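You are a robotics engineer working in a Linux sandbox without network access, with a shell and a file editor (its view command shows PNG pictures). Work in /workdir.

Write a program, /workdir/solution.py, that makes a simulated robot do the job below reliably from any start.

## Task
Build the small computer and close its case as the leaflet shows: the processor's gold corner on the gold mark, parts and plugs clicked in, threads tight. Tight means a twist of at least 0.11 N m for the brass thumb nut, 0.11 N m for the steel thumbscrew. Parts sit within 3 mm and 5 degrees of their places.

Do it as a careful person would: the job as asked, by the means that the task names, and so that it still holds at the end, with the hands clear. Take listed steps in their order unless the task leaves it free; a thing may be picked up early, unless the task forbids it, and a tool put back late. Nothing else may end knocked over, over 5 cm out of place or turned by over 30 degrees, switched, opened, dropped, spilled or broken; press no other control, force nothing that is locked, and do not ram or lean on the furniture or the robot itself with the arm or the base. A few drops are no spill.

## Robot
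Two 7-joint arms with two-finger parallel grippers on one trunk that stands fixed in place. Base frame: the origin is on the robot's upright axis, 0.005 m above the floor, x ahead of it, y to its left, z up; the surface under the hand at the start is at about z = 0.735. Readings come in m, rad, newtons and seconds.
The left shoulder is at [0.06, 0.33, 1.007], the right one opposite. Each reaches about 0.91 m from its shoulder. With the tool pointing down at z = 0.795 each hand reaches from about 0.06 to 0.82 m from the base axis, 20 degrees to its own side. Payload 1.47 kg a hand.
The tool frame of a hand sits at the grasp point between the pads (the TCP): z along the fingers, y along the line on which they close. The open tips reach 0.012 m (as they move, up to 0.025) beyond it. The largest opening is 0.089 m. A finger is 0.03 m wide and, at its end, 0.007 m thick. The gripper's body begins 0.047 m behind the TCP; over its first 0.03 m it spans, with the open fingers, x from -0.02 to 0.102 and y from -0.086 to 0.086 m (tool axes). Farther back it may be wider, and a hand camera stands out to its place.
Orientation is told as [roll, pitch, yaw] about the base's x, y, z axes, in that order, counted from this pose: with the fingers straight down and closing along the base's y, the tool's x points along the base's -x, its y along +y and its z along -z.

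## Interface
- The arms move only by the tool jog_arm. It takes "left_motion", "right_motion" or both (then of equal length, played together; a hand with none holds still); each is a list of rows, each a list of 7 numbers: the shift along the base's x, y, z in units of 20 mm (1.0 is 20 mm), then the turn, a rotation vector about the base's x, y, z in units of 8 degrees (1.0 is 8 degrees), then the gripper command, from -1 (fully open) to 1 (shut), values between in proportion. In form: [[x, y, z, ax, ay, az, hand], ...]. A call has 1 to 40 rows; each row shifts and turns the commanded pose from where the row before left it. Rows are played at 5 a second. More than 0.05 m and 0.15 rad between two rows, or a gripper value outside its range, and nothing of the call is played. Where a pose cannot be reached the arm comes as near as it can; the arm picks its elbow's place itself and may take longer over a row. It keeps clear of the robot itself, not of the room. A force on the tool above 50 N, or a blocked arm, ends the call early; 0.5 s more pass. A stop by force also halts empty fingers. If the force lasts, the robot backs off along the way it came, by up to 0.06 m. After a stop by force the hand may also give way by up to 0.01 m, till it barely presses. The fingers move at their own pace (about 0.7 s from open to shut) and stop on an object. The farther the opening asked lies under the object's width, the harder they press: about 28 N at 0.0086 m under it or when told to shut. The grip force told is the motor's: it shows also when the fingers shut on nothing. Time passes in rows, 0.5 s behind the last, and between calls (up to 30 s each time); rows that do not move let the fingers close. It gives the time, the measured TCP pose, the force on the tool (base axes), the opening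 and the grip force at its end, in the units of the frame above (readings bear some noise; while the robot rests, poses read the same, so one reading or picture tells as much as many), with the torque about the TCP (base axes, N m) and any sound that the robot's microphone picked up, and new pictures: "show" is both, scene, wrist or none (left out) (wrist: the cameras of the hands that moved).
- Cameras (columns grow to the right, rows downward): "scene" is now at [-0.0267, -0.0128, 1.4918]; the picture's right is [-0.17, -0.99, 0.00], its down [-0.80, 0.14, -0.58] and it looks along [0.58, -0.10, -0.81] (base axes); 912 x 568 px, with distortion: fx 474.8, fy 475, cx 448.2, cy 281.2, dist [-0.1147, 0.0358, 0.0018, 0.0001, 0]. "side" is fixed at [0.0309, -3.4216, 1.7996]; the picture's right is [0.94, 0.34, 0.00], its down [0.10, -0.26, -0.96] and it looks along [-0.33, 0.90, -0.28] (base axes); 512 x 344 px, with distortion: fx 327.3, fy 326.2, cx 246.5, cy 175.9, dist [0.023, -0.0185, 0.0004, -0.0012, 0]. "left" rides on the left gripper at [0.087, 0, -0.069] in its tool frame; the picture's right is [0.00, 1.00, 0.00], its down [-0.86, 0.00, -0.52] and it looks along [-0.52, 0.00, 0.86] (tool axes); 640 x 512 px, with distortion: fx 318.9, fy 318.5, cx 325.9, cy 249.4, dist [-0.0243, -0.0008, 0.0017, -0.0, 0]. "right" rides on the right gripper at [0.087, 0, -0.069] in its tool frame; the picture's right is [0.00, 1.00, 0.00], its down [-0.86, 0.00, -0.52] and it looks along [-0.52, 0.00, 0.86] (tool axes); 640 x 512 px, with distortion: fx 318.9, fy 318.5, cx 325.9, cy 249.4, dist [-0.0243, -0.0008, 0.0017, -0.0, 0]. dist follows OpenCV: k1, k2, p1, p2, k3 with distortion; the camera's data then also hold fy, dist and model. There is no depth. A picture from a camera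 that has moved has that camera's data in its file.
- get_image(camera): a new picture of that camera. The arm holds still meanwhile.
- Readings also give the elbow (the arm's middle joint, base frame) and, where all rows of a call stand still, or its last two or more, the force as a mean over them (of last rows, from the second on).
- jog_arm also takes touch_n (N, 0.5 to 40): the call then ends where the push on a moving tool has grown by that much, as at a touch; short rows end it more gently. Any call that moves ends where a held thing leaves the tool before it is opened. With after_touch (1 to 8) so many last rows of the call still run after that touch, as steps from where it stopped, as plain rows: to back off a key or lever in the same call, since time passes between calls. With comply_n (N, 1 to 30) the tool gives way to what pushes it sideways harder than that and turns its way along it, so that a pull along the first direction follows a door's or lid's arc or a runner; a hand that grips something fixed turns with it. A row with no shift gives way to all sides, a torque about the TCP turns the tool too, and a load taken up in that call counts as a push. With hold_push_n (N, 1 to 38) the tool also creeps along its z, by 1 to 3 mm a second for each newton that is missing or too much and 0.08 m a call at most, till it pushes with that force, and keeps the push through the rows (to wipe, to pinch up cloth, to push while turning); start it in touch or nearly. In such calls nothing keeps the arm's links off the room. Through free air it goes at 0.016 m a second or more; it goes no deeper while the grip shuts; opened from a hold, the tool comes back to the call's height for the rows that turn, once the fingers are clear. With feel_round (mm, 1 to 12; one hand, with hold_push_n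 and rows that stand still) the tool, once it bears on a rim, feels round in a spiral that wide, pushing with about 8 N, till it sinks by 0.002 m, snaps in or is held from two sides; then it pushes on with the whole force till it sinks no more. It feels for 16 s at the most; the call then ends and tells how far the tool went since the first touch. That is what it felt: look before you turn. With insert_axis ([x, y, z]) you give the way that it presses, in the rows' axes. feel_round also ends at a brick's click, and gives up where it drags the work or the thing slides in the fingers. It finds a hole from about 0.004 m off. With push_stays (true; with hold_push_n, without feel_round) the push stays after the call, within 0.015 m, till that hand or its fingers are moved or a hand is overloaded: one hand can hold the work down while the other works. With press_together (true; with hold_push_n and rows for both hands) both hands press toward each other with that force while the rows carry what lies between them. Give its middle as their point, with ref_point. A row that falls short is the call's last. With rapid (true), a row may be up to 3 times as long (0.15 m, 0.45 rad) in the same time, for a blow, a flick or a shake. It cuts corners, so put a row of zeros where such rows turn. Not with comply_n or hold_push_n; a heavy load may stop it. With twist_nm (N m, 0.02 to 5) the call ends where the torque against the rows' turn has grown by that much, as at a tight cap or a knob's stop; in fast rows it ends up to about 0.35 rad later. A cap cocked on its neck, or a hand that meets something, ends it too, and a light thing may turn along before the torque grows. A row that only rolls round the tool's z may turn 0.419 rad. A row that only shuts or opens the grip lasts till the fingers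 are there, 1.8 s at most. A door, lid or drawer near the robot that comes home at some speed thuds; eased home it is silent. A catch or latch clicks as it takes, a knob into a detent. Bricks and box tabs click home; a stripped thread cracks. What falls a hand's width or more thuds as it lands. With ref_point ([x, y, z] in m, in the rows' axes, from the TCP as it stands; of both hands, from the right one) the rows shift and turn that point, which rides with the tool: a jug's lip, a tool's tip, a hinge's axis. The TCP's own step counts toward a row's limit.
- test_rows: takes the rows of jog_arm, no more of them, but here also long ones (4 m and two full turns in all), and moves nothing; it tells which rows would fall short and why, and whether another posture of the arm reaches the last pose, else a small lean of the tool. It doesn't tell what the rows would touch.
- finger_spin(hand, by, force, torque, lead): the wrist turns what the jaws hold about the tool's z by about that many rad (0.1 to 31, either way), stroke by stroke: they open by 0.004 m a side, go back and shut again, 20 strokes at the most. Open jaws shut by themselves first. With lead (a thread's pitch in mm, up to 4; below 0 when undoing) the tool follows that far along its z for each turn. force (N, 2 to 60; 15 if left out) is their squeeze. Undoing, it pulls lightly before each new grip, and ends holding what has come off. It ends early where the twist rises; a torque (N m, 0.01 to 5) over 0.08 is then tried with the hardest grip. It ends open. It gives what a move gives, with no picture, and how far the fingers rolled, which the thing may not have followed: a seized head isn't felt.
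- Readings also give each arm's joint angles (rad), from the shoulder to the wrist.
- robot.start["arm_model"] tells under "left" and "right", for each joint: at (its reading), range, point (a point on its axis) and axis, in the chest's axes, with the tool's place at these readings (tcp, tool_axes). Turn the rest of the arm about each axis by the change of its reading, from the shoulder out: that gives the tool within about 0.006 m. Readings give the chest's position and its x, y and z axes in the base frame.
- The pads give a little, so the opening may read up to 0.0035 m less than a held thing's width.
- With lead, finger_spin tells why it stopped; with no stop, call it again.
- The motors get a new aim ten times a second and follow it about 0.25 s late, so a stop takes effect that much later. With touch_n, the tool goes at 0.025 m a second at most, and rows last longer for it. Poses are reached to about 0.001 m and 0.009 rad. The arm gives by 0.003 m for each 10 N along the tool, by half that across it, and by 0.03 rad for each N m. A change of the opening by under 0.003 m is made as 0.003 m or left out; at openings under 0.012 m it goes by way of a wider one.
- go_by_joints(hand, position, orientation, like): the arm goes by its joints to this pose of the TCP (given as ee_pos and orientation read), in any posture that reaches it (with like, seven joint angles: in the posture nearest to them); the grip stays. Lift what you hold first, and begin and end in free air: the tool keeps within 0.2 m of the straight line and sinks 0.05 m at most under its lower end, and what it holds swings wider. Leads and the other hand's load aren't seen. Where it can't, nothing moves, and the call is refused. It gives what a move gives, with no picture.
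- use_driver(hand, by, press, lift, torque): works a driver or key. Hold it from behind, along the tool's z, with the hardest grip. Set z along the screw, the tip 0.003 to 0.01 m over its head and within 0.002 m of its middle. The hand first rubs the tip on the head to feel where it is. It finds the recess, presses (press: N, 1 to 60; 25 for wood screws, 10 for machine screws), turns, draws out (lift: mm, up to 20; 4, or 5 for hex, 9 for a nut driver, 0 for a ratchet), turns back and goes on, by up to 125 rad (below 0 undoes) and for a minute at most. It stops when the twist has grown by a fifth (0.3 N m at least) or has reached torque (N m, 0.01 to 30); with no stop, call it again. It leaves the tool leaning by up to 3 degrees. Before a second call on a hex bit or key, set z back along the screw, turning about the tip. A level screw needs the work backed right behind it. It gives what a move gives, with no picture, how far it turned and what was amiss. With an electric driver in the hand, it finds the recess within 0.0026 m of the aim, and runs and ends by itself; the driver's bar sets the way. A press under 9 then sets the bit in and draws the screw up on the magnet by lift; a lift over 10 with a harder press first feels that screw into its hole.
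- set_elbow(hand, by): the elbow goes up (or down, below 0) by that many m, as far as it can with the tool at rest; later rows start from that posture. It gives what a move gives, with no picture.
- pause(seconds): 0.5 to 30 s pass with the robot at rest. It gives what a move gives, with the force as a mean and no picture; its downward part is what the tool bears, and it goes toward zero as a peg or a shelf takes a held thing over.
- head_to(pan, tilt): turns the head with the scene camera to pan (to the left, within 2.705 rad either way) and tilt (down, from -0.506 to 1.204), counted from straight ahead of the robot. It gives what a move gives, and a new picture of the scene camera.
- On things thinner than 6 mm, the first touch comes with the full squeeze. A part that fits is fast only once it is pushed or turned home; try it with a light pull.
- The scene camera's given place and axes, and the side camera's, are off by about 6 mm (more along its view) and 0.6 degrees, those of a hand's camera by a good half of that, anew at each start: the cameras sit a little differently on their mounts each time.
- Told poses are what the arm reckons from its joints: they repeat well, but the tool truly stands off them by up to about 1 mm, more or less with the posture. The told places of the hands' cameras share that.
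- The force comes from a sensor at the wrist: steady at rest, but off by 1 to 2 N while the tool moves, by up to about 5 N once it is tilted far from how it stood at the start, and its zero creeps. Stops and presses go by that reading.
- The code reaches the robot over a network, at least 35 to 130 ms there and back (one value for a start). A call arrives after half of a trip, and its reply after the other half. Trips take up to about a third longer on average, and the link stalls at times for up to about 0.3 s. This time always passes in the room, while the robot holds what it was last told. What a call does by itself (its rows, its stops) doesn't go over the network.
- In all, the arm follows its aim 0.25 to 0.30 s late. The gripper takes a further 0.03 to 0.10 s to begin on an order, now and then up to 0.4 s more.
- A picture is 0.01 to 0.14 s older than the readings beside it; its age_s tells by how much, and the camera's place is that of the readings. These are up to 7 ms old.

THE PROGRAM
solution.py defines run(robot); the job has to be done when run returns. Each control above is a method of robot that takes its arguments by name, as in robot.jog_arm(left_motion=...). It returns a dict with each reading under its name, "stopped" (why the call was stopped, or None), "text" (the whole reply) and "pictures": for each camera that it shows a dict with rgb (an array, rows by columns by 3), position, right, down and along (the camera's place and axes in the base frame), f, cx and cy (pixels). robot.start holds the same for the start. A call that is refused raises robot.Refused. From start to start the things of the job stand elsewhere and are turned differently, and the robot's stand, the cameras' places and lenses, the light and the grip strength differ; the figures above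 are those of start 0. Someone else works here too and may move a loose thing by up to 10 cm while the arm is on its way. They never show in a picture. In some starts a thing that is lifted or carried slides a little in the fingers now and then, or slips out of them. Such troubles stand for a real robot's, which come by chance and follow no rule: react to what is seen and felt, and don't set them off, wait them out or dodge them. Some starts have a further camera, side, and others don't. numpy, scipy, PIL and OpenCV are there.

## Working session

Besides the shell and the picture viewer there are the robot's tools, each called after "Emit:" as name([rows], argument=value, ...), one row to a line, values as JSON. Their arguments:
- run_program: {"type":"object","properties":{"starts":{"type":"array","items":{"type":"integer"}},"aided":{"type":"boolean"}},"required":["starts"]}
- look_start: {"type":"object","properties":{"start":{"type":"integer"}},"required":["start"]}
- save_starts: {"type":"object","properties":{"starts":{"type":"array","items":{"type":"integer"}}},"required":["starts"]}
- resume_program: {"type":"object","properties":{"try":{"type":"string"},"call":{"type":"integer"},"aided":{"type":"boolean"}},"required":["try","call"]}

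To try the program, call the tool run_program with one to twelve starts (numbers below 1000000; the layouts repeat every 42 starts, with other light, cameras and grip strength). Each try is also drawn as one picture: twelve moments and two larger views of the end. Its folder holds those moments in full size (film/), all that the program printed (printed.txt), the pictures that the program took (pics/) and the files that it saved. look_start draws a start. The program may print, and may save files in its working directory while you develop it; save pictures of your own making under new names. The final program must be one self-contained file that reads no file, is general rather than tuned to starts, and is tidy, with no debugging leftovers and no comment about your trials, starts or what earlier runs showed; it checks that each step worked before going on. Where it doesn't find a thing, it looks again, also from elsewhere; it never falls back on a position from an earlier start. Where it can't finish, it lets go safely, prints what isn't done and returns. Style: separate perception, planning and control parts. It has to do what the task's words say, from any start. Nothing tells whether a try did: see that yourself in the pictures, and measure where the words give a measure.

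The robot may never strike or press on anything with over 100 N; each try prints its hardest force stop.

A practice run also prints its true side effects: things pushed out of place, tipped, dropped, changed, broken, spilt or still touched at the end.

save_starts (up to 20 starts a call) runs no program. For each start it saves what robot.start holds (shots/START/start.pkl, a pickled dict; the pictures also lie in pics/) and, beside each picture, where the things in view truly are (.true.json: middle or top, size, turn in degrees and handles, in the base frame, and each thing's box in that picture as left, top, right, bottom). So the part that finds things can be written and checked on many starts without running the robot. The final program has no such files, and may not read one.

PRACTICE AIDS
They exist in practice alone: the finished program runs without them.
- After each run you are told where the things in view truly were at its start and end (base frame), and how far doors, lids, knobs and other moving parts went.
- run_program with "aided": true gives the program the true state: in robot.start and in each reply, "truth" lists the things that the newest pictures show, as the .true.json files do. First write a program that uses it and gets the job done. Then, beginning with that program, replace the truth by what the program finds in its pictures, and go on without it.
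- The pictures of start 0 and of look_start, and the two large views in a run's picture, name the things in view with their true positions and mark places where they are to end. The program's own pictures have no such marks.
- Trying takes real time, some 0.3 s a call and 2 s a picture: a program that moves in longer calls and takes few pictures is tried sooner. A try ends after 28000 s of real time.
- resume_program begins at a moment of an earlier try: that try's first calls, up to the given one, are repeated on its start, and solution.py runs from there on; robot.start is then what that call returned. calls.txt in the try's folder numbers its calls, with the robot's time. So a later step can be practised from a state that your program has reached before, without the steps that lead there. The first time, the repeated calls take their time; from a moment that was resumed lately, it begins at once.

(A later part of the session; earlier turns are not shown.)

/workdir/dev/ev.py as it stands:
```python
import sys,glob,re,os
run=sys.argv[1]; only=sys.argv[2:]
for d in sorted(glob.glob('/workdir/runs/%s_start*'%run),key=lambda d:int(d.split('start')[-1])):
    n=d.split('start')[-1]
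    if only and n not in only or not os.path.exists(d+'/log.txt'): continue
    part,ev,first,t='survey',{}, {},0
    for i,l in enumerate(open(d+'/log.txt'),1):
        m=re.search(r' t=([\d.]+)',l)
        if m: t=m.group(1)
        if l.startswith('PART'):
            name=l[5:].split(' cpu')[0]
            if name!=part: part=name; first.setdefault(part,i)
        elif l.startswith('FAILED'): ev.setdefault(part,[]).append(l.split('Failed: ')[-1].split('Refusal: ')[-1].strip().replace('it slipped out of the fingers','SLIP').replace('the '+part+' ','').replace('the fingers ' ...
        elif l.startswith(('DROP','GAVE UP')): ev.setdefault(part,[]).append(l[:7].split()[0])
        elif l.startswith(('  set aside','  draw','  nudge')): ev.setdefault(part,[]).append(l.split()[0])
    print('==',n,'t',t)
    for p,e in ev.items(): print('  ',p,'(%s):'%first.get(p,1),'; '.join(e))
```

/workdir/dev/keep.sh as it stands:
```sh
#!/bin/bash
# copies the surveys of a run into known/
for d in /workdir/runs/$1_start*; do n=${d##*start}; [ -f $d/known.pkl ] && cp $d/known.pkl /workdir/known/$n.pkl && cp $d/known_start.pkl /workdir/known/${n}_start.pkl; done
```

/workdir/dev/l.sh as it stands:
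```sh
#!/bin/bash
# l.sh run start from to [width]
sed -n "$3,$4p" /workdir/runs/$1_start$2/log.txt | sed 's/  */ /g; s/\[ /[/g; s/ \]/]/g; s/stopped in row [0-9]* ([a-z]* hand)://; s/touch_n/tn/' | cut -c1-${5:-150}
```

Emit:
run_program(starts=[66,67,68,69,70,71,72,73,84,85,86,87])

```text
start 66: the program ran to its end; ended at 2716 s after 1507 calls; force stops 0; side effects: none; picture: runs/025_start66/film.png
truly, at the start (base frame, m): black case hood middle [0.614, -0.364, 0.81], turned -177.0 degrees; square processor middle [0.325, 0.111, 0.753], turned -78.0 degrees; low fan cooler middle [0.321, 0.317, 0.754], turned -89.0 degrees; blue memory module middle [0.44, 0.514, 0.756], turned -73.0 degrees; blue memory module middle [0.451, 0.478, 0.756], turned -73.0 degrees; green network card middle [0.467, 0.431, 0.777], turned -73.0 degrees; red sound card middle [0.481, 0.388, 0.777], turned -73.0 degrees; solid-state disk middle [0.309, 0.469, 0.789], turned -70.0 degrees; solid-state disk middle [0.272, 0.455, 0.789], turned -70.0 degrees; solid-state disk middle [0.234, 0.442, 0.789], turned -70.0 degrees; clock cell middle [0.336, 0.055, 0.748], turned -78.0 degrees; brass thumb nut middle [0.27, 0.071, 0.74], turned 77.0 degrees; brass thumb nut middle [0.407, -0.192, 0.742], turned -148.0 degrees; orange heat sink middle [0.322, 0.238, 0.744], turned -71.0 degrees; white case fan middle [0.578, 0.293, 0.747], turned -174.0 degrees; black power plug middle [0.608, -0.098, 0.786], turned 102.0 degrees
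truly, at the end (base frame, m): black case hood middle [0.524, 0.034, 0.816], turned -78.0 degrees; low fan cooler middle [0.508, 0.082, 0.781], turned 102.0 degrees; green network card middle [0.552, 0.184, 0.789], turned -78.0 degrees; red sound card middle [0.56, 0.145, 0.789], turned -77.0 degrees; orange heat sink middle [0.436, 0.145, 0.762], turned -79.0 degrees; steel thumbscrew middle [0.639, -0.022, 0.861], turned -23.0 degrees; steel thumbscrew middle [0.607, 0.13, 0.861], turned 94.0 degrees; card holder middle [0.461, 0.446, 0.748], turned -73.0 degrees; disk holder middle [0.27, 0.455, 0.749], turned -70.0 degrees
The computer is built and its case is closed.

start 67: the program ran to its end; ended at 3882 s after 2188 calls; force stops 0; side effects: none; picture: runs/025_start67/film.png
truly, at the start (base frame, m): black case hood middle [0.525, -0.473, 0.82], turned -160.0 degrees; square processor middle [0.38, 0.055, 0.762], turned -94.0 degrees; low fan cooler middle [0.465, 0.186, 0.763], turned -11.0 degrees; blue memory module middle [0.627, 0.37, 0.765], turned -89.0 degrees; blue memory module middle [0.628, 0.332, 0.765], turned -89.0 degrees; green network card middle [0.631, 0.283, 0.786], turned -89.0 degrees; red sound card middle [0.631, 0.237, 0.786], turned -89.0 degrees; solid-state disk middle [0.499, 0.373, 0.798], turned -91.0 degrees; solid-state disk middle [0.459, 0.374, 0.798], turned -91.0 degrees; solid-state disk middle [0.419, 0.375, 0.798], turned -91.0 degrees; clock cell middle [0.376, -0.002, 0.757], turned -94.0 degrees; brass thumb nut middle [0.424, -0.016, 0.751], turned -16.0 degrees; brass thumb nut middle [0.321, -0.102, 0.751], turned 146.0 degrees; orange heat sink middle [0.689, 0.17, 0.753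], turned -17.0 degrees; white case fan middle [0.554, 0.159, 0.773], turned -120.0 degrees; black power plug middle [0.596, -0.223, 0.795], turned 86.0 degrees
truly, at the end (base frame, m): black case hood middle [0.578, -0.061, 0.826], turned -107.0 degrees; low fan cooler middle [0.587, -0.01, 0.79], turned 74.0 degrees; red sound card middle [0.663, 0.02, 0.798], turned -107.0 degrees; steel thumbscrew middle [0.697, -0.015, 0.87], turned 171.0 degrees; steel thumbscrew middle [0.652, -0.165, 0.87], turned 6.0 degrees; disk holder middle [0.458, 0.374, 0.758], turned -91.0 degrees; card holder middle [0.629, 0.3, 0.757], turned -89.0 degrees
The computer is built and its case is closed.

start 68: the program ran to its end; ended at 2709 s after 1468 calls; force stops 0; side effects: none; picture: runs/025_start68/film.png
truly, at the start (base frame, m): black case hood middle [0.453, -0.475, 0.811], turned -34.0 degrees; square processor middle [0.328, 0.062, 0.754], turned -99.0 degrees; low fan cooler middle [0.371, 0.281, 0.755], turned 85.0 degrees; blue memory module middle [0.619, 0.374, 0.757], turned -78.0 degrees; blue memory module middle [0.627, 0.337, 0.757], turned -78.0 degrees; green network card middle [0.639, 0.289, 0.778], turned -78.0 degrees; red sound card middle [0.649, 0.245, 0.778], turned -78.0 degrees; solid-state disk middle [0.488, 0.406, 0.79], turned -69.0 degrees; solid-state disk middle [0.45, 0.392, 0.79], turned -69.0 degrees; solid-state disk middle [0.413, 0.378, 0.79], turned -69.0 degrees; clock cell middle [0.319, 0.006, 0.749], turned -99.0 degrees; brass thumb nut middle [0.322, -0.166, 0.742], turned 173.0 degrees; brass thumb nut middle [0.34, -0.129, 0.754], turned -17.0 degrees; orange heat sink middle [0.319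, 0.2, 0.745], turned -138.0 degrees; white case fan middle [0.679, 0.043, 0.748], turned -13.0 degrees; black power plug middle [0.518, -0.234, 0.787], turned 81.0 degrees
truly, at the end (base frame, m): black case hood middle [0.488, -0.08, 0.817], turned -99.0 degrees; low fan cooler middle [0.49, -0.028, 0.782], turned 81.0 degrees; green network card middle [0.568, 0.05, 0.789], turned -99.0 degrees; red sound card middle [0.562, 0.011, 0.789], turned -99.0 degrees; solid-state disk middle [0.375, -0.19, 0.797], turned 81.0 degrees; solid-state disk middle [0.404, -0.194, 0.797], turned -99.0 degrees; solid-state disk middle [0.434, -0.199, 0.797], turned 81.0 degrees; clock cell middle [0.412, 0.007, 0.762], turned -99.0 degrees; orange heat sink middle [0.446, 0.055, 0.762], turned -100.0 degrees; white case fan middle [0.588, -0.07, 0.815], turned -99.0 degrees; steel thumbscrew middle [0.6, -0.02, 0.862], turned 51.0 degrees; steel thumbscrew middle [0.576, -0.174, 0.862], turned -127.0 degrees; disk holder middle [0.449, 0.392, 0.75], turned -69.0 degrees
The computer is built and its case is closed.

start 69: the program ran to its end; ended at 2646 s after 1475 calls; force stops 0; side effects: none; picture: runs/025_start69/film.png
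truly, at the start (base frame, m): black case hood middle [0.532, -0.452, 0.814], turned 176.0 degrees; square processor middle [0.309, 0.088, 0.756], turned -94.0 degrees; low fan cooler middle [0.384, 0.22, 0.758], turned -78.0 degrees; blue memory module middle [0.63, 0.328, 0.76], turned -97.0 degrees; blue memory module middle [0.625, 0.29, 0.76], turned -97.0 degrees; green network card middle [0.62, 0.241, 0.781], turned -97.0 degrees; red sound card middle [0.614, 0.196, 0.781], turned -97.0 degrees; solid-state disk middle [0.458, 0.394, 0.793], turned -101.0 degrees; solid-state disk middle [0.419, 0.402, 0.793], turned -101.0 degrees; solid-state disk middle [0.38, 0.41, 0.793], turned -101.0 degrees; clock cell middle [0.304, 0.031, 0.752], turned -94.0 degrees; brass thumb nut middle [0.253, -0.019, 0.745], turned -137.0 degrees; brass thumb nut middle [0.324, 0.152, 0.745], turned -103.0 degrees; orange heat sink middle [0.277, 0.215, 0.748], turned 31.0 degrees; white case fan middle [0.579, 0.478, 0.75], turned -81.0 degrees; black power plug middle [0.521, -0.193, 0.79], turned 86.0 degrees
truly, at the end (base frame, m): black case hood middle [0.479, -0.042, 0.82], turned -94.0 degrees; low fan cooler middle [0.477, 0.009, 0.785], turned -95.0 degrees; green network card middle [0.548, 0.094, 0.792], turned -94.0 degrees; red sound card middle [0.545, 0.054, 0.792], turned -93.0 degrees; clock cell middle [0.396, 0.039, 0.764], turned 85.0 degrees; orange heat sink middle [0.426, 0.09, 0.765], turned 85.0 degrees; white case fan middle [0.577, -0.024, 0.818], turned -94.0 degrees; steel thumbscrew middle [0.573, -0.128, 0.865], turned -12.0 degrees; steel thumbscrew middle [0.585, 0.027, 0.865], turned -43.0 degrees; disk holder middle [0.419, 0.402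, 0.753], turned -101.0 degrees
The computer is built and its case is closed.

start 70: the program ran to its end; ended at 2135 s after 1209 calls; force stops 0; side effects: none; picture: runs/025_start70/film.png
truly, at the start (base frame, m): black case hood middle [0.566, -0.413, 0.825], turned -109.0 degrees; square processor middle [0.307, 0.108, 0.767], turned -87.0 degrees; low fan cooler middle [0.368, 0.418, 0.769], turned -78.0 degrees; blue memory module middle [0.522, 0.582, 0.771], turned -85.0 degrees; blue memory module middle [0.526, 0.545, 0.771], turned -85.0 degrees; green network card middle [0.532, 0.496, 0.792], turned -85.0 degrees; red sound card middle [0.536, 0.45, 0.792], turned -85.0 degrees; solid-state disk middle [0.384, 0.524, 0.804], turned -108.0 degrees; solid-state disk middle [0.346, 0.537, 0.804], turned -108.0 degrees; solid-state disk middle [0.309, 0.549, 0.804], turned -108.0 degrees; clock cell middle [0.31, 0.051, 0.763], turned -87.0 degrees; brass thumb nut middle [0.292, 0.185, 0.756], turned 98.0 degrees; brass thumb nut middle [0.282, 0.282, 0.756], turned -7.0 degrees; orange heat sink middle [0.346, 0.321, 0.759], turned -132.0 degrees; white case fan middle [0.576, 0.339, 0.761], turned 21.0 degrees; black power plug middle [0.549, -0.052, 0.8], turned 91.0 degrees
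truly, at the end (base frame, m): black case hood middle [0.566, -0.413, 0.825], turned -109.0 degrees; low fan cooler middle [0.487, 0.145, 0.796], turned -89.0 degrees; blue memory module middle [0.488, 0.069, 0.785], turned 91.0 degrees; blue memory module middle [0.488, 0.094, 0.782], turned -89.0 degrees; green network card middle [0.532, 0.495, 0.792], turned -85.0 degrees; red sound card middle [0.536, 0.449, 0.792], turned -85.0 degrees; solid-state disk middle [0.384, 0.524, 0.804], turned -108.0 degrees; solid-state disk middle [0.346, 0.537, 0.804], turned -108.0 degrees; solid-state disk middle [0.309, 0.549, 0.804], turned -108.0 degrees; clock cell middle [0.404, 0.167, 0.775], turned -89.0 degrees; brass thumb nut middle [0.531, 0.146, 0.804], turned -138.0 degrees; brass thumb nut middle [0.443, 0.145, 0.804], turned -94.0 degrees; orange heat sink middle [0.429, 0.22, 0.776], turned -90.0 degrees; white case fan middle [0.574, 0.333, 0.761], turned 28.0 degrees; black power plug middle [0.549, -0.052, 0.8], turned 90.0 degrees; red data plug middle [0.498, -0.053, 0.799], turned 151.0 degrees
Gave up, as the fingers have no room to take the right memory module.
Not done: right memory module, sound card, network card, case fan, data plug, power plug, rear disk, middle disk, front disk, hood, left thumbscrew, right thumbscrew.

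start 71: the program ran to its end; ended at 2536 s after 1396 calls; force stops 0; side effects: none; picture: runs/025_start71/film.png
truly, at the start (base frame, m): black case hood middle [0.659, -0.184, 0.812], turned -1.0 degrees; square processor middle [0.345, 0.232, 0.754], turned -83.0 degrees; low fan cooler middle [0.526, 0.712, 0.756], turned 101.0 degrees; blue memory module middle [0.501, 0.596, 0.758], turned -89.0 degrees; blue memory module middle [0.501, 0.558, 0.758], turned -89.0 degrees; green network card middle [0.504, 0.509, 0.778], turned -90.0 degrees; red sound card middle [0.504, 0.463, 0.778], turned -90.0 degrees; solid-state disk middle [0.361, 0.554, 0.791], turned -82.0 degrees; solid-state disk middle [0.321, 0.549, 0.791], turned -82.0 degrees; solid-state disk middle [0.281, 0.543, 0.791], turned -82.0 degrees; clock cell middle [0.352, 0.175, 0.749], turned -83.0 degrees; brass thumb nut middle [0.315, 0.006, 0.743], turned 29.0 degrees; brass thumb nut middle [0.44, 0.36, 0.743], turned 152.0 degrees; orange heat sink middle [0.543, 0.386, 0.746], turned -138.0 degrees; white case fan middle [0.313, 0.4, 0.748], turned 3.0 degrees; black power plug middle [0.588, -0.001, 0.787], turned 97.0 degrees
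truly, at the end (base frame, m): black case hood middle [0.516, 0.138, 0.818], turned -83.0 degrees; red sound card middle [0.563, 0.246, 0.79], turned -84.0 degrees; steel thumbscrew middle [0.626, 0.072, 0.862], turned -63.0 degrees; card holder middle [0.502, 0.524, 0.749], turned -89.0 degrees; disk holder middle [0.32, 0.548, 0.751], turned -82.0 degrees
The computer is built and its case is closed.

start 72: the program ran to its end; ended at 3462 s after 1858 calls; force stops 2, the hardest at 50 N; side effects: none; picture: runs/025_start72/film.png
truly, at the start (base frame, m): black case hood middle [0.678, -0.297, 0.812], turned -178.0 degrees; square processor middle [0.321, 0.14, 0.754], turned -87.0 degrees; low fan cooler middle [0.359, 0.325, 0.756], turned -87.0 degrees; blue memory module middle [0.588, 0.439, 0.758], turned -104.0 degrees; blue memory module middle [0.579, 0.402, 0.758], turned -104.0 degrees; green network card middle [0.569, 0.354, 0.779], turned -104.0 degrees; red sound card middle [0.558, 0.309, 0.779], turned -104.0 degrees; solid-state disk middle [0.39, 0.419, 0.791], turned -85.0 degrees; solid-state disk middle [0.351, 0.416, 0.791], turned -85.0 degrees; solid-state disk middle [0.311, 0.413, 0.791], turned -85.0 degrees; clock cell middle [0.325, 0.083, 0.75], turned -87.0 degrees; brass thumb nut middle [0.272, -0.11, 0.741], turned 76.0 degrees; brass thumb nut middle [0.35, 0.042, 0.746], turned -133.0 degrees; orange heat sink middle [0.275, 0.497, 0.746], turned 32.0 degrees; white case fan middle [0.391, 0.251, 0.748], turned -19.0 degrees; black power plug middle [0.571, -0.109, 0.788], turned 93.0 degrees
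truly, at the end (base frame, m): black case hood middle [0.52, 0.04, 0.818], turned -91.0 degrees; low fan cooler middle [0.517, 0.092, 0.783], turned 89.0 degrees; green network card middle [0.583, 0.181, 0.79], turned -91.0 degrees; red sound card middle [0.582, 0.141, 0.79], turned -91.0 degrees; white case fan middle [0.619, 0.064, 0.816], turned -91.0 degrees; steel thumbscrew middle [0.62, -0.04, 0.863], turned 76.0 degrees; steel thumbscrew middle [0.624, 0.116, 0.863], turned -64.0 degrees; disk holder middle [0.35, 0.416, 0.751], turned -85.0 degrees; card holder middle [0.571, 0.37, 0.749], turned -104.0 degrees
The computer is built and its case is closed.

start 73: the program ran to its end; ended at 2752 s after 1460 calls; force stops 0; side effects: none; picture: runs/025_start73/film.png
truly, at the start (base frame, m): black case hood middle [0.446, -0.47, 0.823], turned -176.0 degrees; square processor middle [0.377, 0.131, 0.765], turned -98.0 degrees; low fan cooler middle [0.55, 0.562, 0.767], turned -104.0 degrees; blue memory module middle [0.646, 0.418, 0.769], turned -96.0 degrees; blue memory module middle [0.642, 0.38, 0.769], turned -96.0 degrees; green network card middle [0.639, 0.331, 0.79], turned -96.0 degrees; red sound card middle [0.634, 0.285, 0.79], turned -96.0 degrees; solid-state disk middle [0.502, 0.428, 0.802], turned -102.0 degrees; solid-state disk middle [0.463, 0.437, 0.802], turned -102.0 degrees; solid-state disk middle [0.424, 0.446, 0.802], turned -102.0 degrees; clock cell middle [0.369, 0.075, 0.761], turned -98.0 degrees; brass thumb nut middle [0.445, 0.315, 0.754], turned -155.0 degrees; brass thumb nut middle [0.61, -0.248, 0.754], turned 80.0 degrees; orange heat sink middle [0.36, 0.216, 0.757], turned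 121.0 degrees; white case fan middle [0.552, 0.206, 0.759], turned 19.0 degrees; black power plug middle [0.562, -0.177, 0.798], turned 83.0 degrees
truly, at the end (base frame, m): black case hood middle [0.527, -0.026, 0.829], turned -97.0 degrees; low fan cooler middle [0.529, 0.026, 0.794], turned -98.0 degrees; green network card middle [0.604, 0.108, 0.801], turned -97.0 degrees; red sound card middle [0.598, 0.068, 0.801], turned -97.0 degrees; white case fan middle [0.627, -0.012, 0.827], turned -97.0 degrees; steel thumbscrew middle [0.637, 0.039, 0.873], turned 179.0 degrees; steel thumbscrew middle [0.617, -0.116, 0.873], turned -142.0 degrees; disk holder middle [0.463, 0.437, 0.762], turned -102.0 degrees; card holder middle [0.639, 0.347, 0.76], turned -95.0 degrees
The computer is built and its case is closed.

start 84: the program ran to its end; ended at 1001 s after 363 calls; force stops 0; side effects: none; picture: runs/025_start84/film.png
truly, at the start (base frame, m): black case hood middle [0.526, -0.434, 0.811], turned 178.0 degrees; square processor middle [0.415, 0.077, 0.753], turned -104.0 degrees; low fan cooler middle [0.463, 0.26, 0.755], turned -102.0 degrees; blue memory module middle [0.752, 0.386, 0.757], turned -113.0 degrees; blue memory module middle [0.737, 0.351, 0.757], turned -113.0 degrees; green network card middle [0.72, 0.305, 0.778], turned -113.0 degrees; red sound card middle [0.702, 0.263, 0.778], turned -113.0 degrees; solid-state disk middle [0.552, 0.373, 0.79], turned -108.0 degrees; solid-state disk middle [0.514, 0.386, 0.79], turned -108.0 degrees; solid-state disk middle [0.476, 0.398, 0.79], turned -108.0 degrees; clock cell middle [0.401, 0.022, 0.749], turned -104.0 degrees; brass thumb nut middle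 [0.733, 0.145, 0.742], turned -134.0 degrees; brass thumb nut middle [0.366, 0.149, 0.742], turned -28.0 degrees; orange heat sink middle [0.612, 0.466, 0.745], turned -45.0 degrees; white case fan middle [0.555, 0.182, 0.747], turned 76.0 degrees; black power plug middle [0.572, -0.214, 0.786], turned 76.0 degrees
truly, at the end (base frame, m): black case hood middle [0.526, -0.434, 0.811], turned 178.0 degrees; square processor middle [0.89, -0.172, 0.737], turned -130.0 degrees; low fan cooler middle [0.463, 0.26, 0.755], turned -102.0 degrees; blue memory module middle [0.752, 0.386, 0.757], turned -113.0 degrees; blue memory module middle [0.737, 0.351, 0.757], turned -113.0 degrees; green network card middle [0.72, 0.305, 0.778], turned -113.0 degrees; red sound card middle [0.702, 0.263, 0.778], turned -113.0 degrees; solid-state disk middle [0.552, 0.373, 0.79], turned -108.0 degrees; solid-state disk middle [0.514, 0.386, 0.79], turned -108.0 degrees; solid-state disk middle [0.476, 0.398, 0.79], turned -108.0 degrees; clock cell middle [0.397, 0.023, 0.749], turned -104.0 degrees; brass thumb nut middle [0.733, 0.145, 0.742], turned -134.0 degrees; brass thumb nut middle [0.366, 0.149, 0.742], turned -28.0 degrees; orange heat sink middle [0.612, 0.466, 0.745], turned -45.0 degrees; white case fan middle [0.555, 0.182, 0.747], turned 76.0 degrees; black power plug middle [0.542, -0.209, 0.786], turned 76.0 degrees
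Gave up, as the fingers have no room to take the processor.
Not done: processor, cooler, rear thumb nut, front thumb nut, clock cell, heat sink, left memory module, right memory module, sound card, network card, case fan, data plug, power plug, rear disk, middle disk, front disk, hood, left thumbscrew, right thumbscrew.

start 85: the program ran to its end; ended at 3041 s after 1537 calls; force stops 0; side effects: none; picture: runs/025_start85/film.png
truly, at the start (base frame, m): black case hood middle [0.362, -0.483, 0.817], turned -97.0 degrees; square processor middle [0.362, 0.039, 0.76], turned -100.0 degrees; low fan cooler middle [0.479, 0.223, 0.761], turned -108.0 degrees; blue memory module middle [0.672, 0.253, 0.763], turned -110.0 degrees; blue memory module middle [0.659, 0.218, 0.763], turned -110.0 degrees; green network card middle [0.644, 0.171, 0.784], turned -110.0 degrees; red sound card middle [0.628, 0.128, 0.784], turned -110.0 degrees; solid-state disk middle [0.479, 0.342, 0.796], turned -122.0 degrees; solid-state disk middle [0.445, 0.363, 0.796], turned -122.0 degrees; solid-state disk middle [0.411, 0.384, 0.796], turned -122.0 degrees; clock cell middle [0.353, -0.017, 0.755], turned -100.0 degrees; brass thumb nut middle [0.312, 0.008, 0.748], turned 4.0 degrees; brass thumb nut middle [0.372, -0.085, 0.748], turned 171.0 degrees; orange heat sink middle [0.45, 0.125, 0.751], turned -173.0 degrees; white case fan middle [0.372, 0.143, 0.754], turned -31.0 degrees; black power plug middle [0.549, -0.259, 0.793], turned 80.0 degrees
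truly, at the end (base frame, m): black case hood middle [0.52, -0.105, 0.823], turned -100.0 degrees; low fan cooler middle [0.523, -0.053, 0.788], turned -100.0 degrees; green network card middle [0.601, 0.024, 0.795], turned -99.0 degrees; red sound card middle [0.594, -0.015, 0.795], turned -100.0 degrees; white case fan middle [0.62, -0.096, 0.821], turned -99.0 degrees; steel thumbscrew middle [0.632, -0.046, 0.868], turned -106.0 degrees; steel thumbscrew middle [0.606, -0.2, 0.868], turned 56.0 degrees; disk holder middle [0.444, 0.363, 0.756], turned -122.0 degrees
The computer is built and its case is closed.

start 86: the program ran to its end; ended at 3050 s after 1631 calls; force stops 0; side effects: none; picture: runs/025_start86/film.png
truly, at the start (base frame, m): black case hood middle [0.713, -0.467, 0.819], turned 101.0 degrees; square processor middle [0.451, -0.046, 0.761], turned -81.0 degrees; low fan cooler middle [0.494, 0.225, 0.763], turned -15.0 degrees; blue memory module middle [0.666, 0.332, 0.765], turned -80.0 degrees; blue memory module middle [0.672, 0.295, 0.765], turned -80.0 degrees; green network card middle [0.681, 0.247, 0.786], turned -81.0 degrees; red sound card middle [0.689, 0.201, 0.786], turned -81.0 degrees; solid-state disk middle [0.537, 0.364, 0.798], turned -97.0 degrees; solid-state disk middle [0.498, 0.369, 0.798], turned -97.0 degrees; solid-state disk middle [0.458, 0.374, 0.798], turned -97.0 degrees; clock cell middle [0.46, -0.103, 0.757], turned -81.0 degrees; brass thumb nut middle [0.409, 0.031, 0.75], turned 18.0 degrees; brass thumb nut middle [0.468, -0.306, 0.754], turned 10.0 degrees; orange heat sink middle [0.465, 0.128, 0.753], turned -86.0 degrees; white case fan middle [0.38, 0.176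, 0.755], turned 98.0 degrees; black power plug middle [0.706, -0.223, 0.794], turned 96.0 degrees
truly, at the end (base frame, m): black case hood middle [0.635, -0.085, 0.825], turned -84.0 degrees; low fan cooler middle [0.624, -0.033, 0.79], turned 96.0 degrees; red sound card middle [0.683, 0.024, 0.797], turned -83.0 degrees; clock cell middle [0.539, -0.019, 0.769], turned -84.0 degrees; white case fan middle [0.73, -0.048, 0.823], turned -84.0 degrees; steel thumbscrew middle [0.728, 0.005, 0.869], turned -132.0 degrees; steel thumbscrew middle [0.745, -0.151, 0.869], turned -2.0 degrees; disk holder middle [0.497, 0.369, 0.758], turned -97.0 degrees
The computer is built and its case is closed.

start 87: the program ran to its end; ended at 2602 s after 1412 calls; force stops 0; side effects: none; picture: runs/025_start87/film.png
truly, at the start (base frame, m): black case hood middle [0.459, -0.449, 0.823], turned 87.0 degrees; square processor middle [0.3, 0.134, 0.766], turned -84.0 degrees; low fan cooler middle [0.316, 0.317, 0.767], turned 107.0 degrees; blue memory module middle [0.56, 0.517, 0.769], turned -81.0 degrees; blue memory module middle [0.566, 0.479, 0.769], turned -81.0 degrees; green network card middle [0.575, 0.431, 0.79], turned -81.0 degrees; red sound card middle [0.582, 0.386, 0.79], turned -81.0 degrees; solid-state disk middle [0.437, 0.47, 0.802], turned -105.0 degrees; solid-state disk middle [0.398, 0.481, 0.802], turned -105.0 degrees; solid-state disk middle [0.36, 0.491, 0.802], turned -105.0 degrees; clock cell middle [0.306, 0.077, 0.761], turned -84.0 degrees; brass thumb nut middle [0.299, 0.189, 0.754], turned -51.0 degrees; brass thumb nut middle [0.434, -0.202, 0.754], turned 119.0 degrees; orange heat sink middle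 [0.337, 0.24, 0.757], turned -83.0 degrees; white case fan middle [0.595, 0.276, 0.76], turned 12.0 degrees; black power plug middle [0.56, -0.103, 0.799], turned 96.0 degrees
truly, at the end (base frame, m): black case hood middle [0.489, 0.035, 0.829], turned -84.0 degrees; low fan cooler middle [0.48, 0.086, 0.794], turned -84.0 degrees; green network card middle [0.534, 0.183, 0.801], turned -84.0 degrees; red sound card middle [0.538, 0.143, 0.801], turned -83.0 degrees; solid-state disk middle [0.409, -0.098, 0.809], turned 96.0 degrees; solid-state disk middle [0.439, -0.095, 0.809], turned -84.0 degrees; solid-state disk middle [0.468, -0.092, 0.809], turned 96.0 degrees; white case fan middle [0.584, 0.072, 0.827], turned -84.0 degrees; steel thumbscrew middle [0.583, 0.124, 0.874], turned -5.0 degrees; steel thumbscrew middle [0.599, -0.031, 0.874], turned -39.0 degrees; disk holder middle [0.398, 0.481, 0.762], turned -105.0 degrees; card holder middle [0.57, 0.448, 0.761], turned -80.0 degrees
The computer is built and its case is closed.
```

```bash
cd /workdir; dev/keep.sh 025; python3 dev/ev.py 025 | cut -c1-420
```

```text
== 66 t 2715.5
   processor (98): set; missed it@163
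   rear disk (1280): the left arm has no free way@1308
== 67 t 3881.9
   network card (858): did not go into its seat@915; did not go into its seat@961; did not go into its seat@1006; set
   case fan (1122): did not click in@1214; did not click in@1262; did not click in@1308; set; did not click in@1410; is not fast in its seat@1496; is not fast in its seat@1627; is not fast in its seat@1763; is not fast in its seat@1908
   data plug (2016): the left hand was stopped on its w@2047; did not click in@2121; the left hand was stopped on its w@2127
   hood (2411): set
== 68 t 2709.3
   rear thumb nut (180): met something@193; met something@214
== 69 t 2646.2
   hood (1454): set
== 70 t 2135.1
   heat sink (585): SLIP@604
   right memory module (764): SLIP@784; is not fast in its seat@924; missed it@958; missed it@990; missed it@1022; missed it@1054; met something@1093; met something@1123; met something@1153; nudge; have no room to take the right mem@1181; nudge; have no room to take the right mem@1207; nudge; have no room to take the right mem@1233; nudge; have no room to take the right mem@1266; missed it@1362; nudge; have no room t
== 71 t 2535.9
   case fan (937): missed it@974
== 72 t 3462.4
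   processor (96): is not fast in its seat@136
   sound card (867): did not go into its seat@922; the left hand was stopped on its w@931; the left hand was stopped on its w@960; set; did not go into its seat@1100; did not go into its seat@1180
   case fan (1332): missed it@1371; missed it@1391; missed it@1411; set
   data plug (1514): missed it@1545; nudge; have no room to take the data plug@1567; nudge; have no room to take the data plug@1586; nudge; have no room to take the data plug@1605; nudge; have no room to take the data plug@1624
== 73 t 2751.9
   case fan (925): missed it@960
   left thumbscrew (1357): did not take its thread@1418; did not take its thread@1445; did not take its thread@1474; set
== 84 t 1001.4
   processor (96): FAILED Refused: it found no way th@120; draw; have no room to take the processor@220; have no room to take the processor@233; have no room to take the processor@249; have no room to take the processor@307; have no room to take the processor@320; have no room to take the processor@337; have no room to take the processor@353; was not found@388; have no room to take the processor@401; have no room to 
== 85 t 3040.8
   front thumb nut (376): did not take its thread@430
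   right memory module (754): SLIP@771
   right thumbscrew (1575): SLIP@1594; SLIP@1620; did not take its thread@1691; did not take its thread@1717; did not take its thread@1743; set
== 86 t 3049.7
   rear thumb nut (177): SLIP@199
   power plug (1063): missed it@1082
   hood (1348): set; did not go into its seat@1412
   right thumbscrew (1650): missed it@1694; missed it@1712; did not take its thread@1771; missed it@1791; missed it@1812; set
== 87 t 2602.2
   processor (97): set
```

```bash
cd /workdir; dev/l.sh 025 84 96 135 330; sed -n '/^ *1[01][0-9]\b/p' runs/025_start84/calls.txt | cut -c1-250 | head -30
```

```text
PART processor cpu 56
 pick right 1 cost 0.04 width 38.0 open 55.9 [414.6 77.1 776.9 180. -0. -13.6]
 #55 t=130.1 L jog p [482.2 -7.7 834.6] err [-1.4 0.5 -0.7] F [-0.5 -0.2 -0.2] w 0.0 
 #56 t=133.9 L go_ p [400.1 339.6 1130.8] err [0.1 -0.4 0.8] F [-0.1 -0.5 0.3] w 0.0 q [-0.1 -0.44 0.05 1.99 0.02 1.59 -0.05]
 #57 t=135.6 R go_ p [362.4 -216. 1087.3] err [-0.7 -0.1 0.2] F [0.8 0.9 -0.2] w 0.0 q [0.44 -0.84 0.03 2.5 -0.17 1.12 0.51]
 #59 t=138.0 R go_ p [497.9 -68.2 1087.1] err [-0.2 -0.8 -0.] F [0.7 1.3 -0.4] w 0.0 q [0.69 -0.16 -0.06 1.99 -0.29 0.99 0.75]
 #61 t=140.2 R go_ p [498.2 84.1 1086.8] err [0.1 -1.5 -0.3] F [0.9 1. -0.5] w 0.0 q [0.8 0.21 0.08 1.54 -0.36 1.15 0.98]
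 #63 t=142.0 R go_ p [388. 51.1 1267.2] err [0. -1.2 1.3] F [1.1 1.3 -0.5] w 0.0 q [0.96 0.08 0.15 1.2 -0.52 1.7 1.37]
 #64 t=143.5 R go_ p [273.5 233.6 1060.5] err [-0.1 -0.5 -0.9] F [0.7 2.2 -0.7] w 0.0 q [0.76 0.46 0.91 1.47 -1.03 1.5 1.77]
 #66 t=145.6 R jog p [273.2 234.2 1061.4] err [-0.4 0.1 -0.] F [1.3 1.6 -0.4] w 56.0 
 #67 t=147.5 R go_ p [414.6 77.5 831.8] err [0.1 0.4 -0.1] F [0.3 -0.7 -0.4] w 56.0 q [0.76 0.4 0.1 1.93 -0.04 0.81 1.12]
 follow tray near 0.41 far 0.46 c 0.72 n 387 moved [0.55 -0.85 0. 0. -0. -0.14]
 follow processor near 0.38 far 0.42 c 0.69 n 270 moved [0.11 0.07 0.09 0. 0.02 0.05]
 #69 t=148.5 R jog p [416. 75.9 812.1] err [0.5 -0.4 0.1] F [0.9 -0.6 -0.3] w 56.0 
 #70 t=151.2 R jog {'tn': 6} p [415.6 76.1 776.9] err [0.1 -0.2 -0.1] F [0.5 -0.5 -0.2] w 56.0 
 #71 t=152.8 R jog p [415.5 76. 776.7] err [-0. -0.3 -0.3] F [0.4 -0.4 -0.4] w 37.7 
 #72 t=154.7 R jog {'tn': 14} p [415.2 75.9 807.2] err [-0.3 -0.4 0.2] F [0.1 -0.3 -0.8] w 37.7 
 follow processor near 0.69 far 0.69 c 0.73 n 293 moved [-0.5 0.01 -0.08 0.08 -0.24 0.17]
 #74 t=157.8 R go_ p [498. -67.6 1086.6] err [0.1 0.7 -1.] F [1.2 1.3 -0.7] w 37.7 q [0.62 -0.15 0. 1.99 -0.28 0.99 0.75]
 #75 t=160.1 R go_ p [672.7 -239.3 1077.2] err [-0.1 0.6 0.1] F [1.3 2.7 -1.2] w 37.7 {'UNLIKE': [-0.38, -0.0, 0.38, -0.0, -0.01, 0.01, 0.0]} q [0.38 0.02 -0.19 2.02 -0.89 0.41 0.67]
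 #76 t=162.0 R go_ p [677.4 -368.3 1026.9] err [0.1 0.4 0.4] F [1.3 2.7 -0.7] w 37.7 q [0.81 0.21 -1.08 2.07 -1.44 -0.17 0.56]
REFUSED right go_by_joints [0.81 0.21 -1.08 2.07 -1.44 -0.17 0.56] {'hand': array('right', dtype='<U5'), 'position': array([0.52, -0.48, 0.97]), 'orientation': array([0.6 , 0.09, -1.82]), 'like': array([0.88, 0.4 , -1.6 , 2.1 , -2.05, -0.77, 0.51])} [-0.094, -0.436, 0.047, 1.991, 0.023, 1.588, -0.051] [0.813, 0.206, -1.082, 2.07
 #77 t=163.2 R go_ p [619.6 -422.6 989.1] err [-0. 1.4 -0.7] F [1.7 2.3 -1.5] w 37.7 q [0.83 0.28 -1.32 2.09 -1.75 -0.45 0.53]
 #78 t=164.3 R go_ p [586.3 -447.7 979.5] err [64.9 27.3 13.5] F [0.6 0.5 0.2] w 0.0 stopped (right hand): the held thing left the tool {'heard': 'thud', 'UNLIKE': [-0.01, -0.08, 0.16, -0.01, 0.18, 0.21, 0.03]} q [0.87 0.32 -1.45 2.09 -1.87 -0.56 0.54]
FAILED Refused: it found no way there; nothing moved

The above exception was the direct cause of the following exception:

<run_path>.Refusal: the robot refused a move: it found no way there; nothing moved

During handling of the above exception, another exception occurred:

<run_path>.Failed: it slipped out of the fingers
PART processor cpu 59
 #79 t=167.8 R go_ p [362.6 -216.6 1087.4] err [-0. -0.1 -0.] F [1. 1.5 -0.3] w 0.0 {'heard': 'thud'} q [0.44 -0.85 0.03 2.51 -0.17 1.12 0.51]
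 #81 t=170.2 R go_ p [497.5 -68.6 1087.3] err [-0.4 -0.3 -0.3] F [1.1 1.3 0.] w 0.0 q [0.68 -0.16 -0.05 1.99 -0.29 0.99 0.75]
 #83 t=172.3 R go_ p [497.9 83.8 1086.8] err [0.2 -0.9 0.] F [0.8 1.4 -0.4] w 0.0 q [0.79 0.21 0.09 1.54 -0.36 1.15 0.98]
 #85 t=174.2 R go_ p [384.6 169.8 1049.3] err [0.5 -1.5 -0.5] F [1.3 1.7 -0.5] w 0.0 q [1.06 0.3 0.14 1.52 -0.58 1.27 1.71]
 #86 t=176.6 R go_ p [273.3 233. 1060.7] err [0.3 -0.5 -0.4] F [1.5 2.2 -0.7] w 0.0 q [0.79 0.44 0.87 1.48 -1. 1.48 1.77]
 trace [([436, 68], 0.14)]
100 201.3 s go_by_joints
101 201.3 s get_image
102 207.6 s go_by_joints
103 207.6 s get_image
104 209.7 s go_by_joints
105 209.8 s get_image
106 211.9 s go_by_joints
107 212.0 s get_image
108 241.1 s go_by_joints
109 244.1 s go_by_joints
110 244.2 s get_image
111 247.0 s go_by_joints
112 247.1 s get_image
113 248.5 s go_by_joints
114 248.6 s get_image
115 251.7 s go_by_joints
116 251.8 s get_image
117 253.8 s go_by_joints
118 256.1 s go_by_joints
119 258.5 s go_by_joints
```

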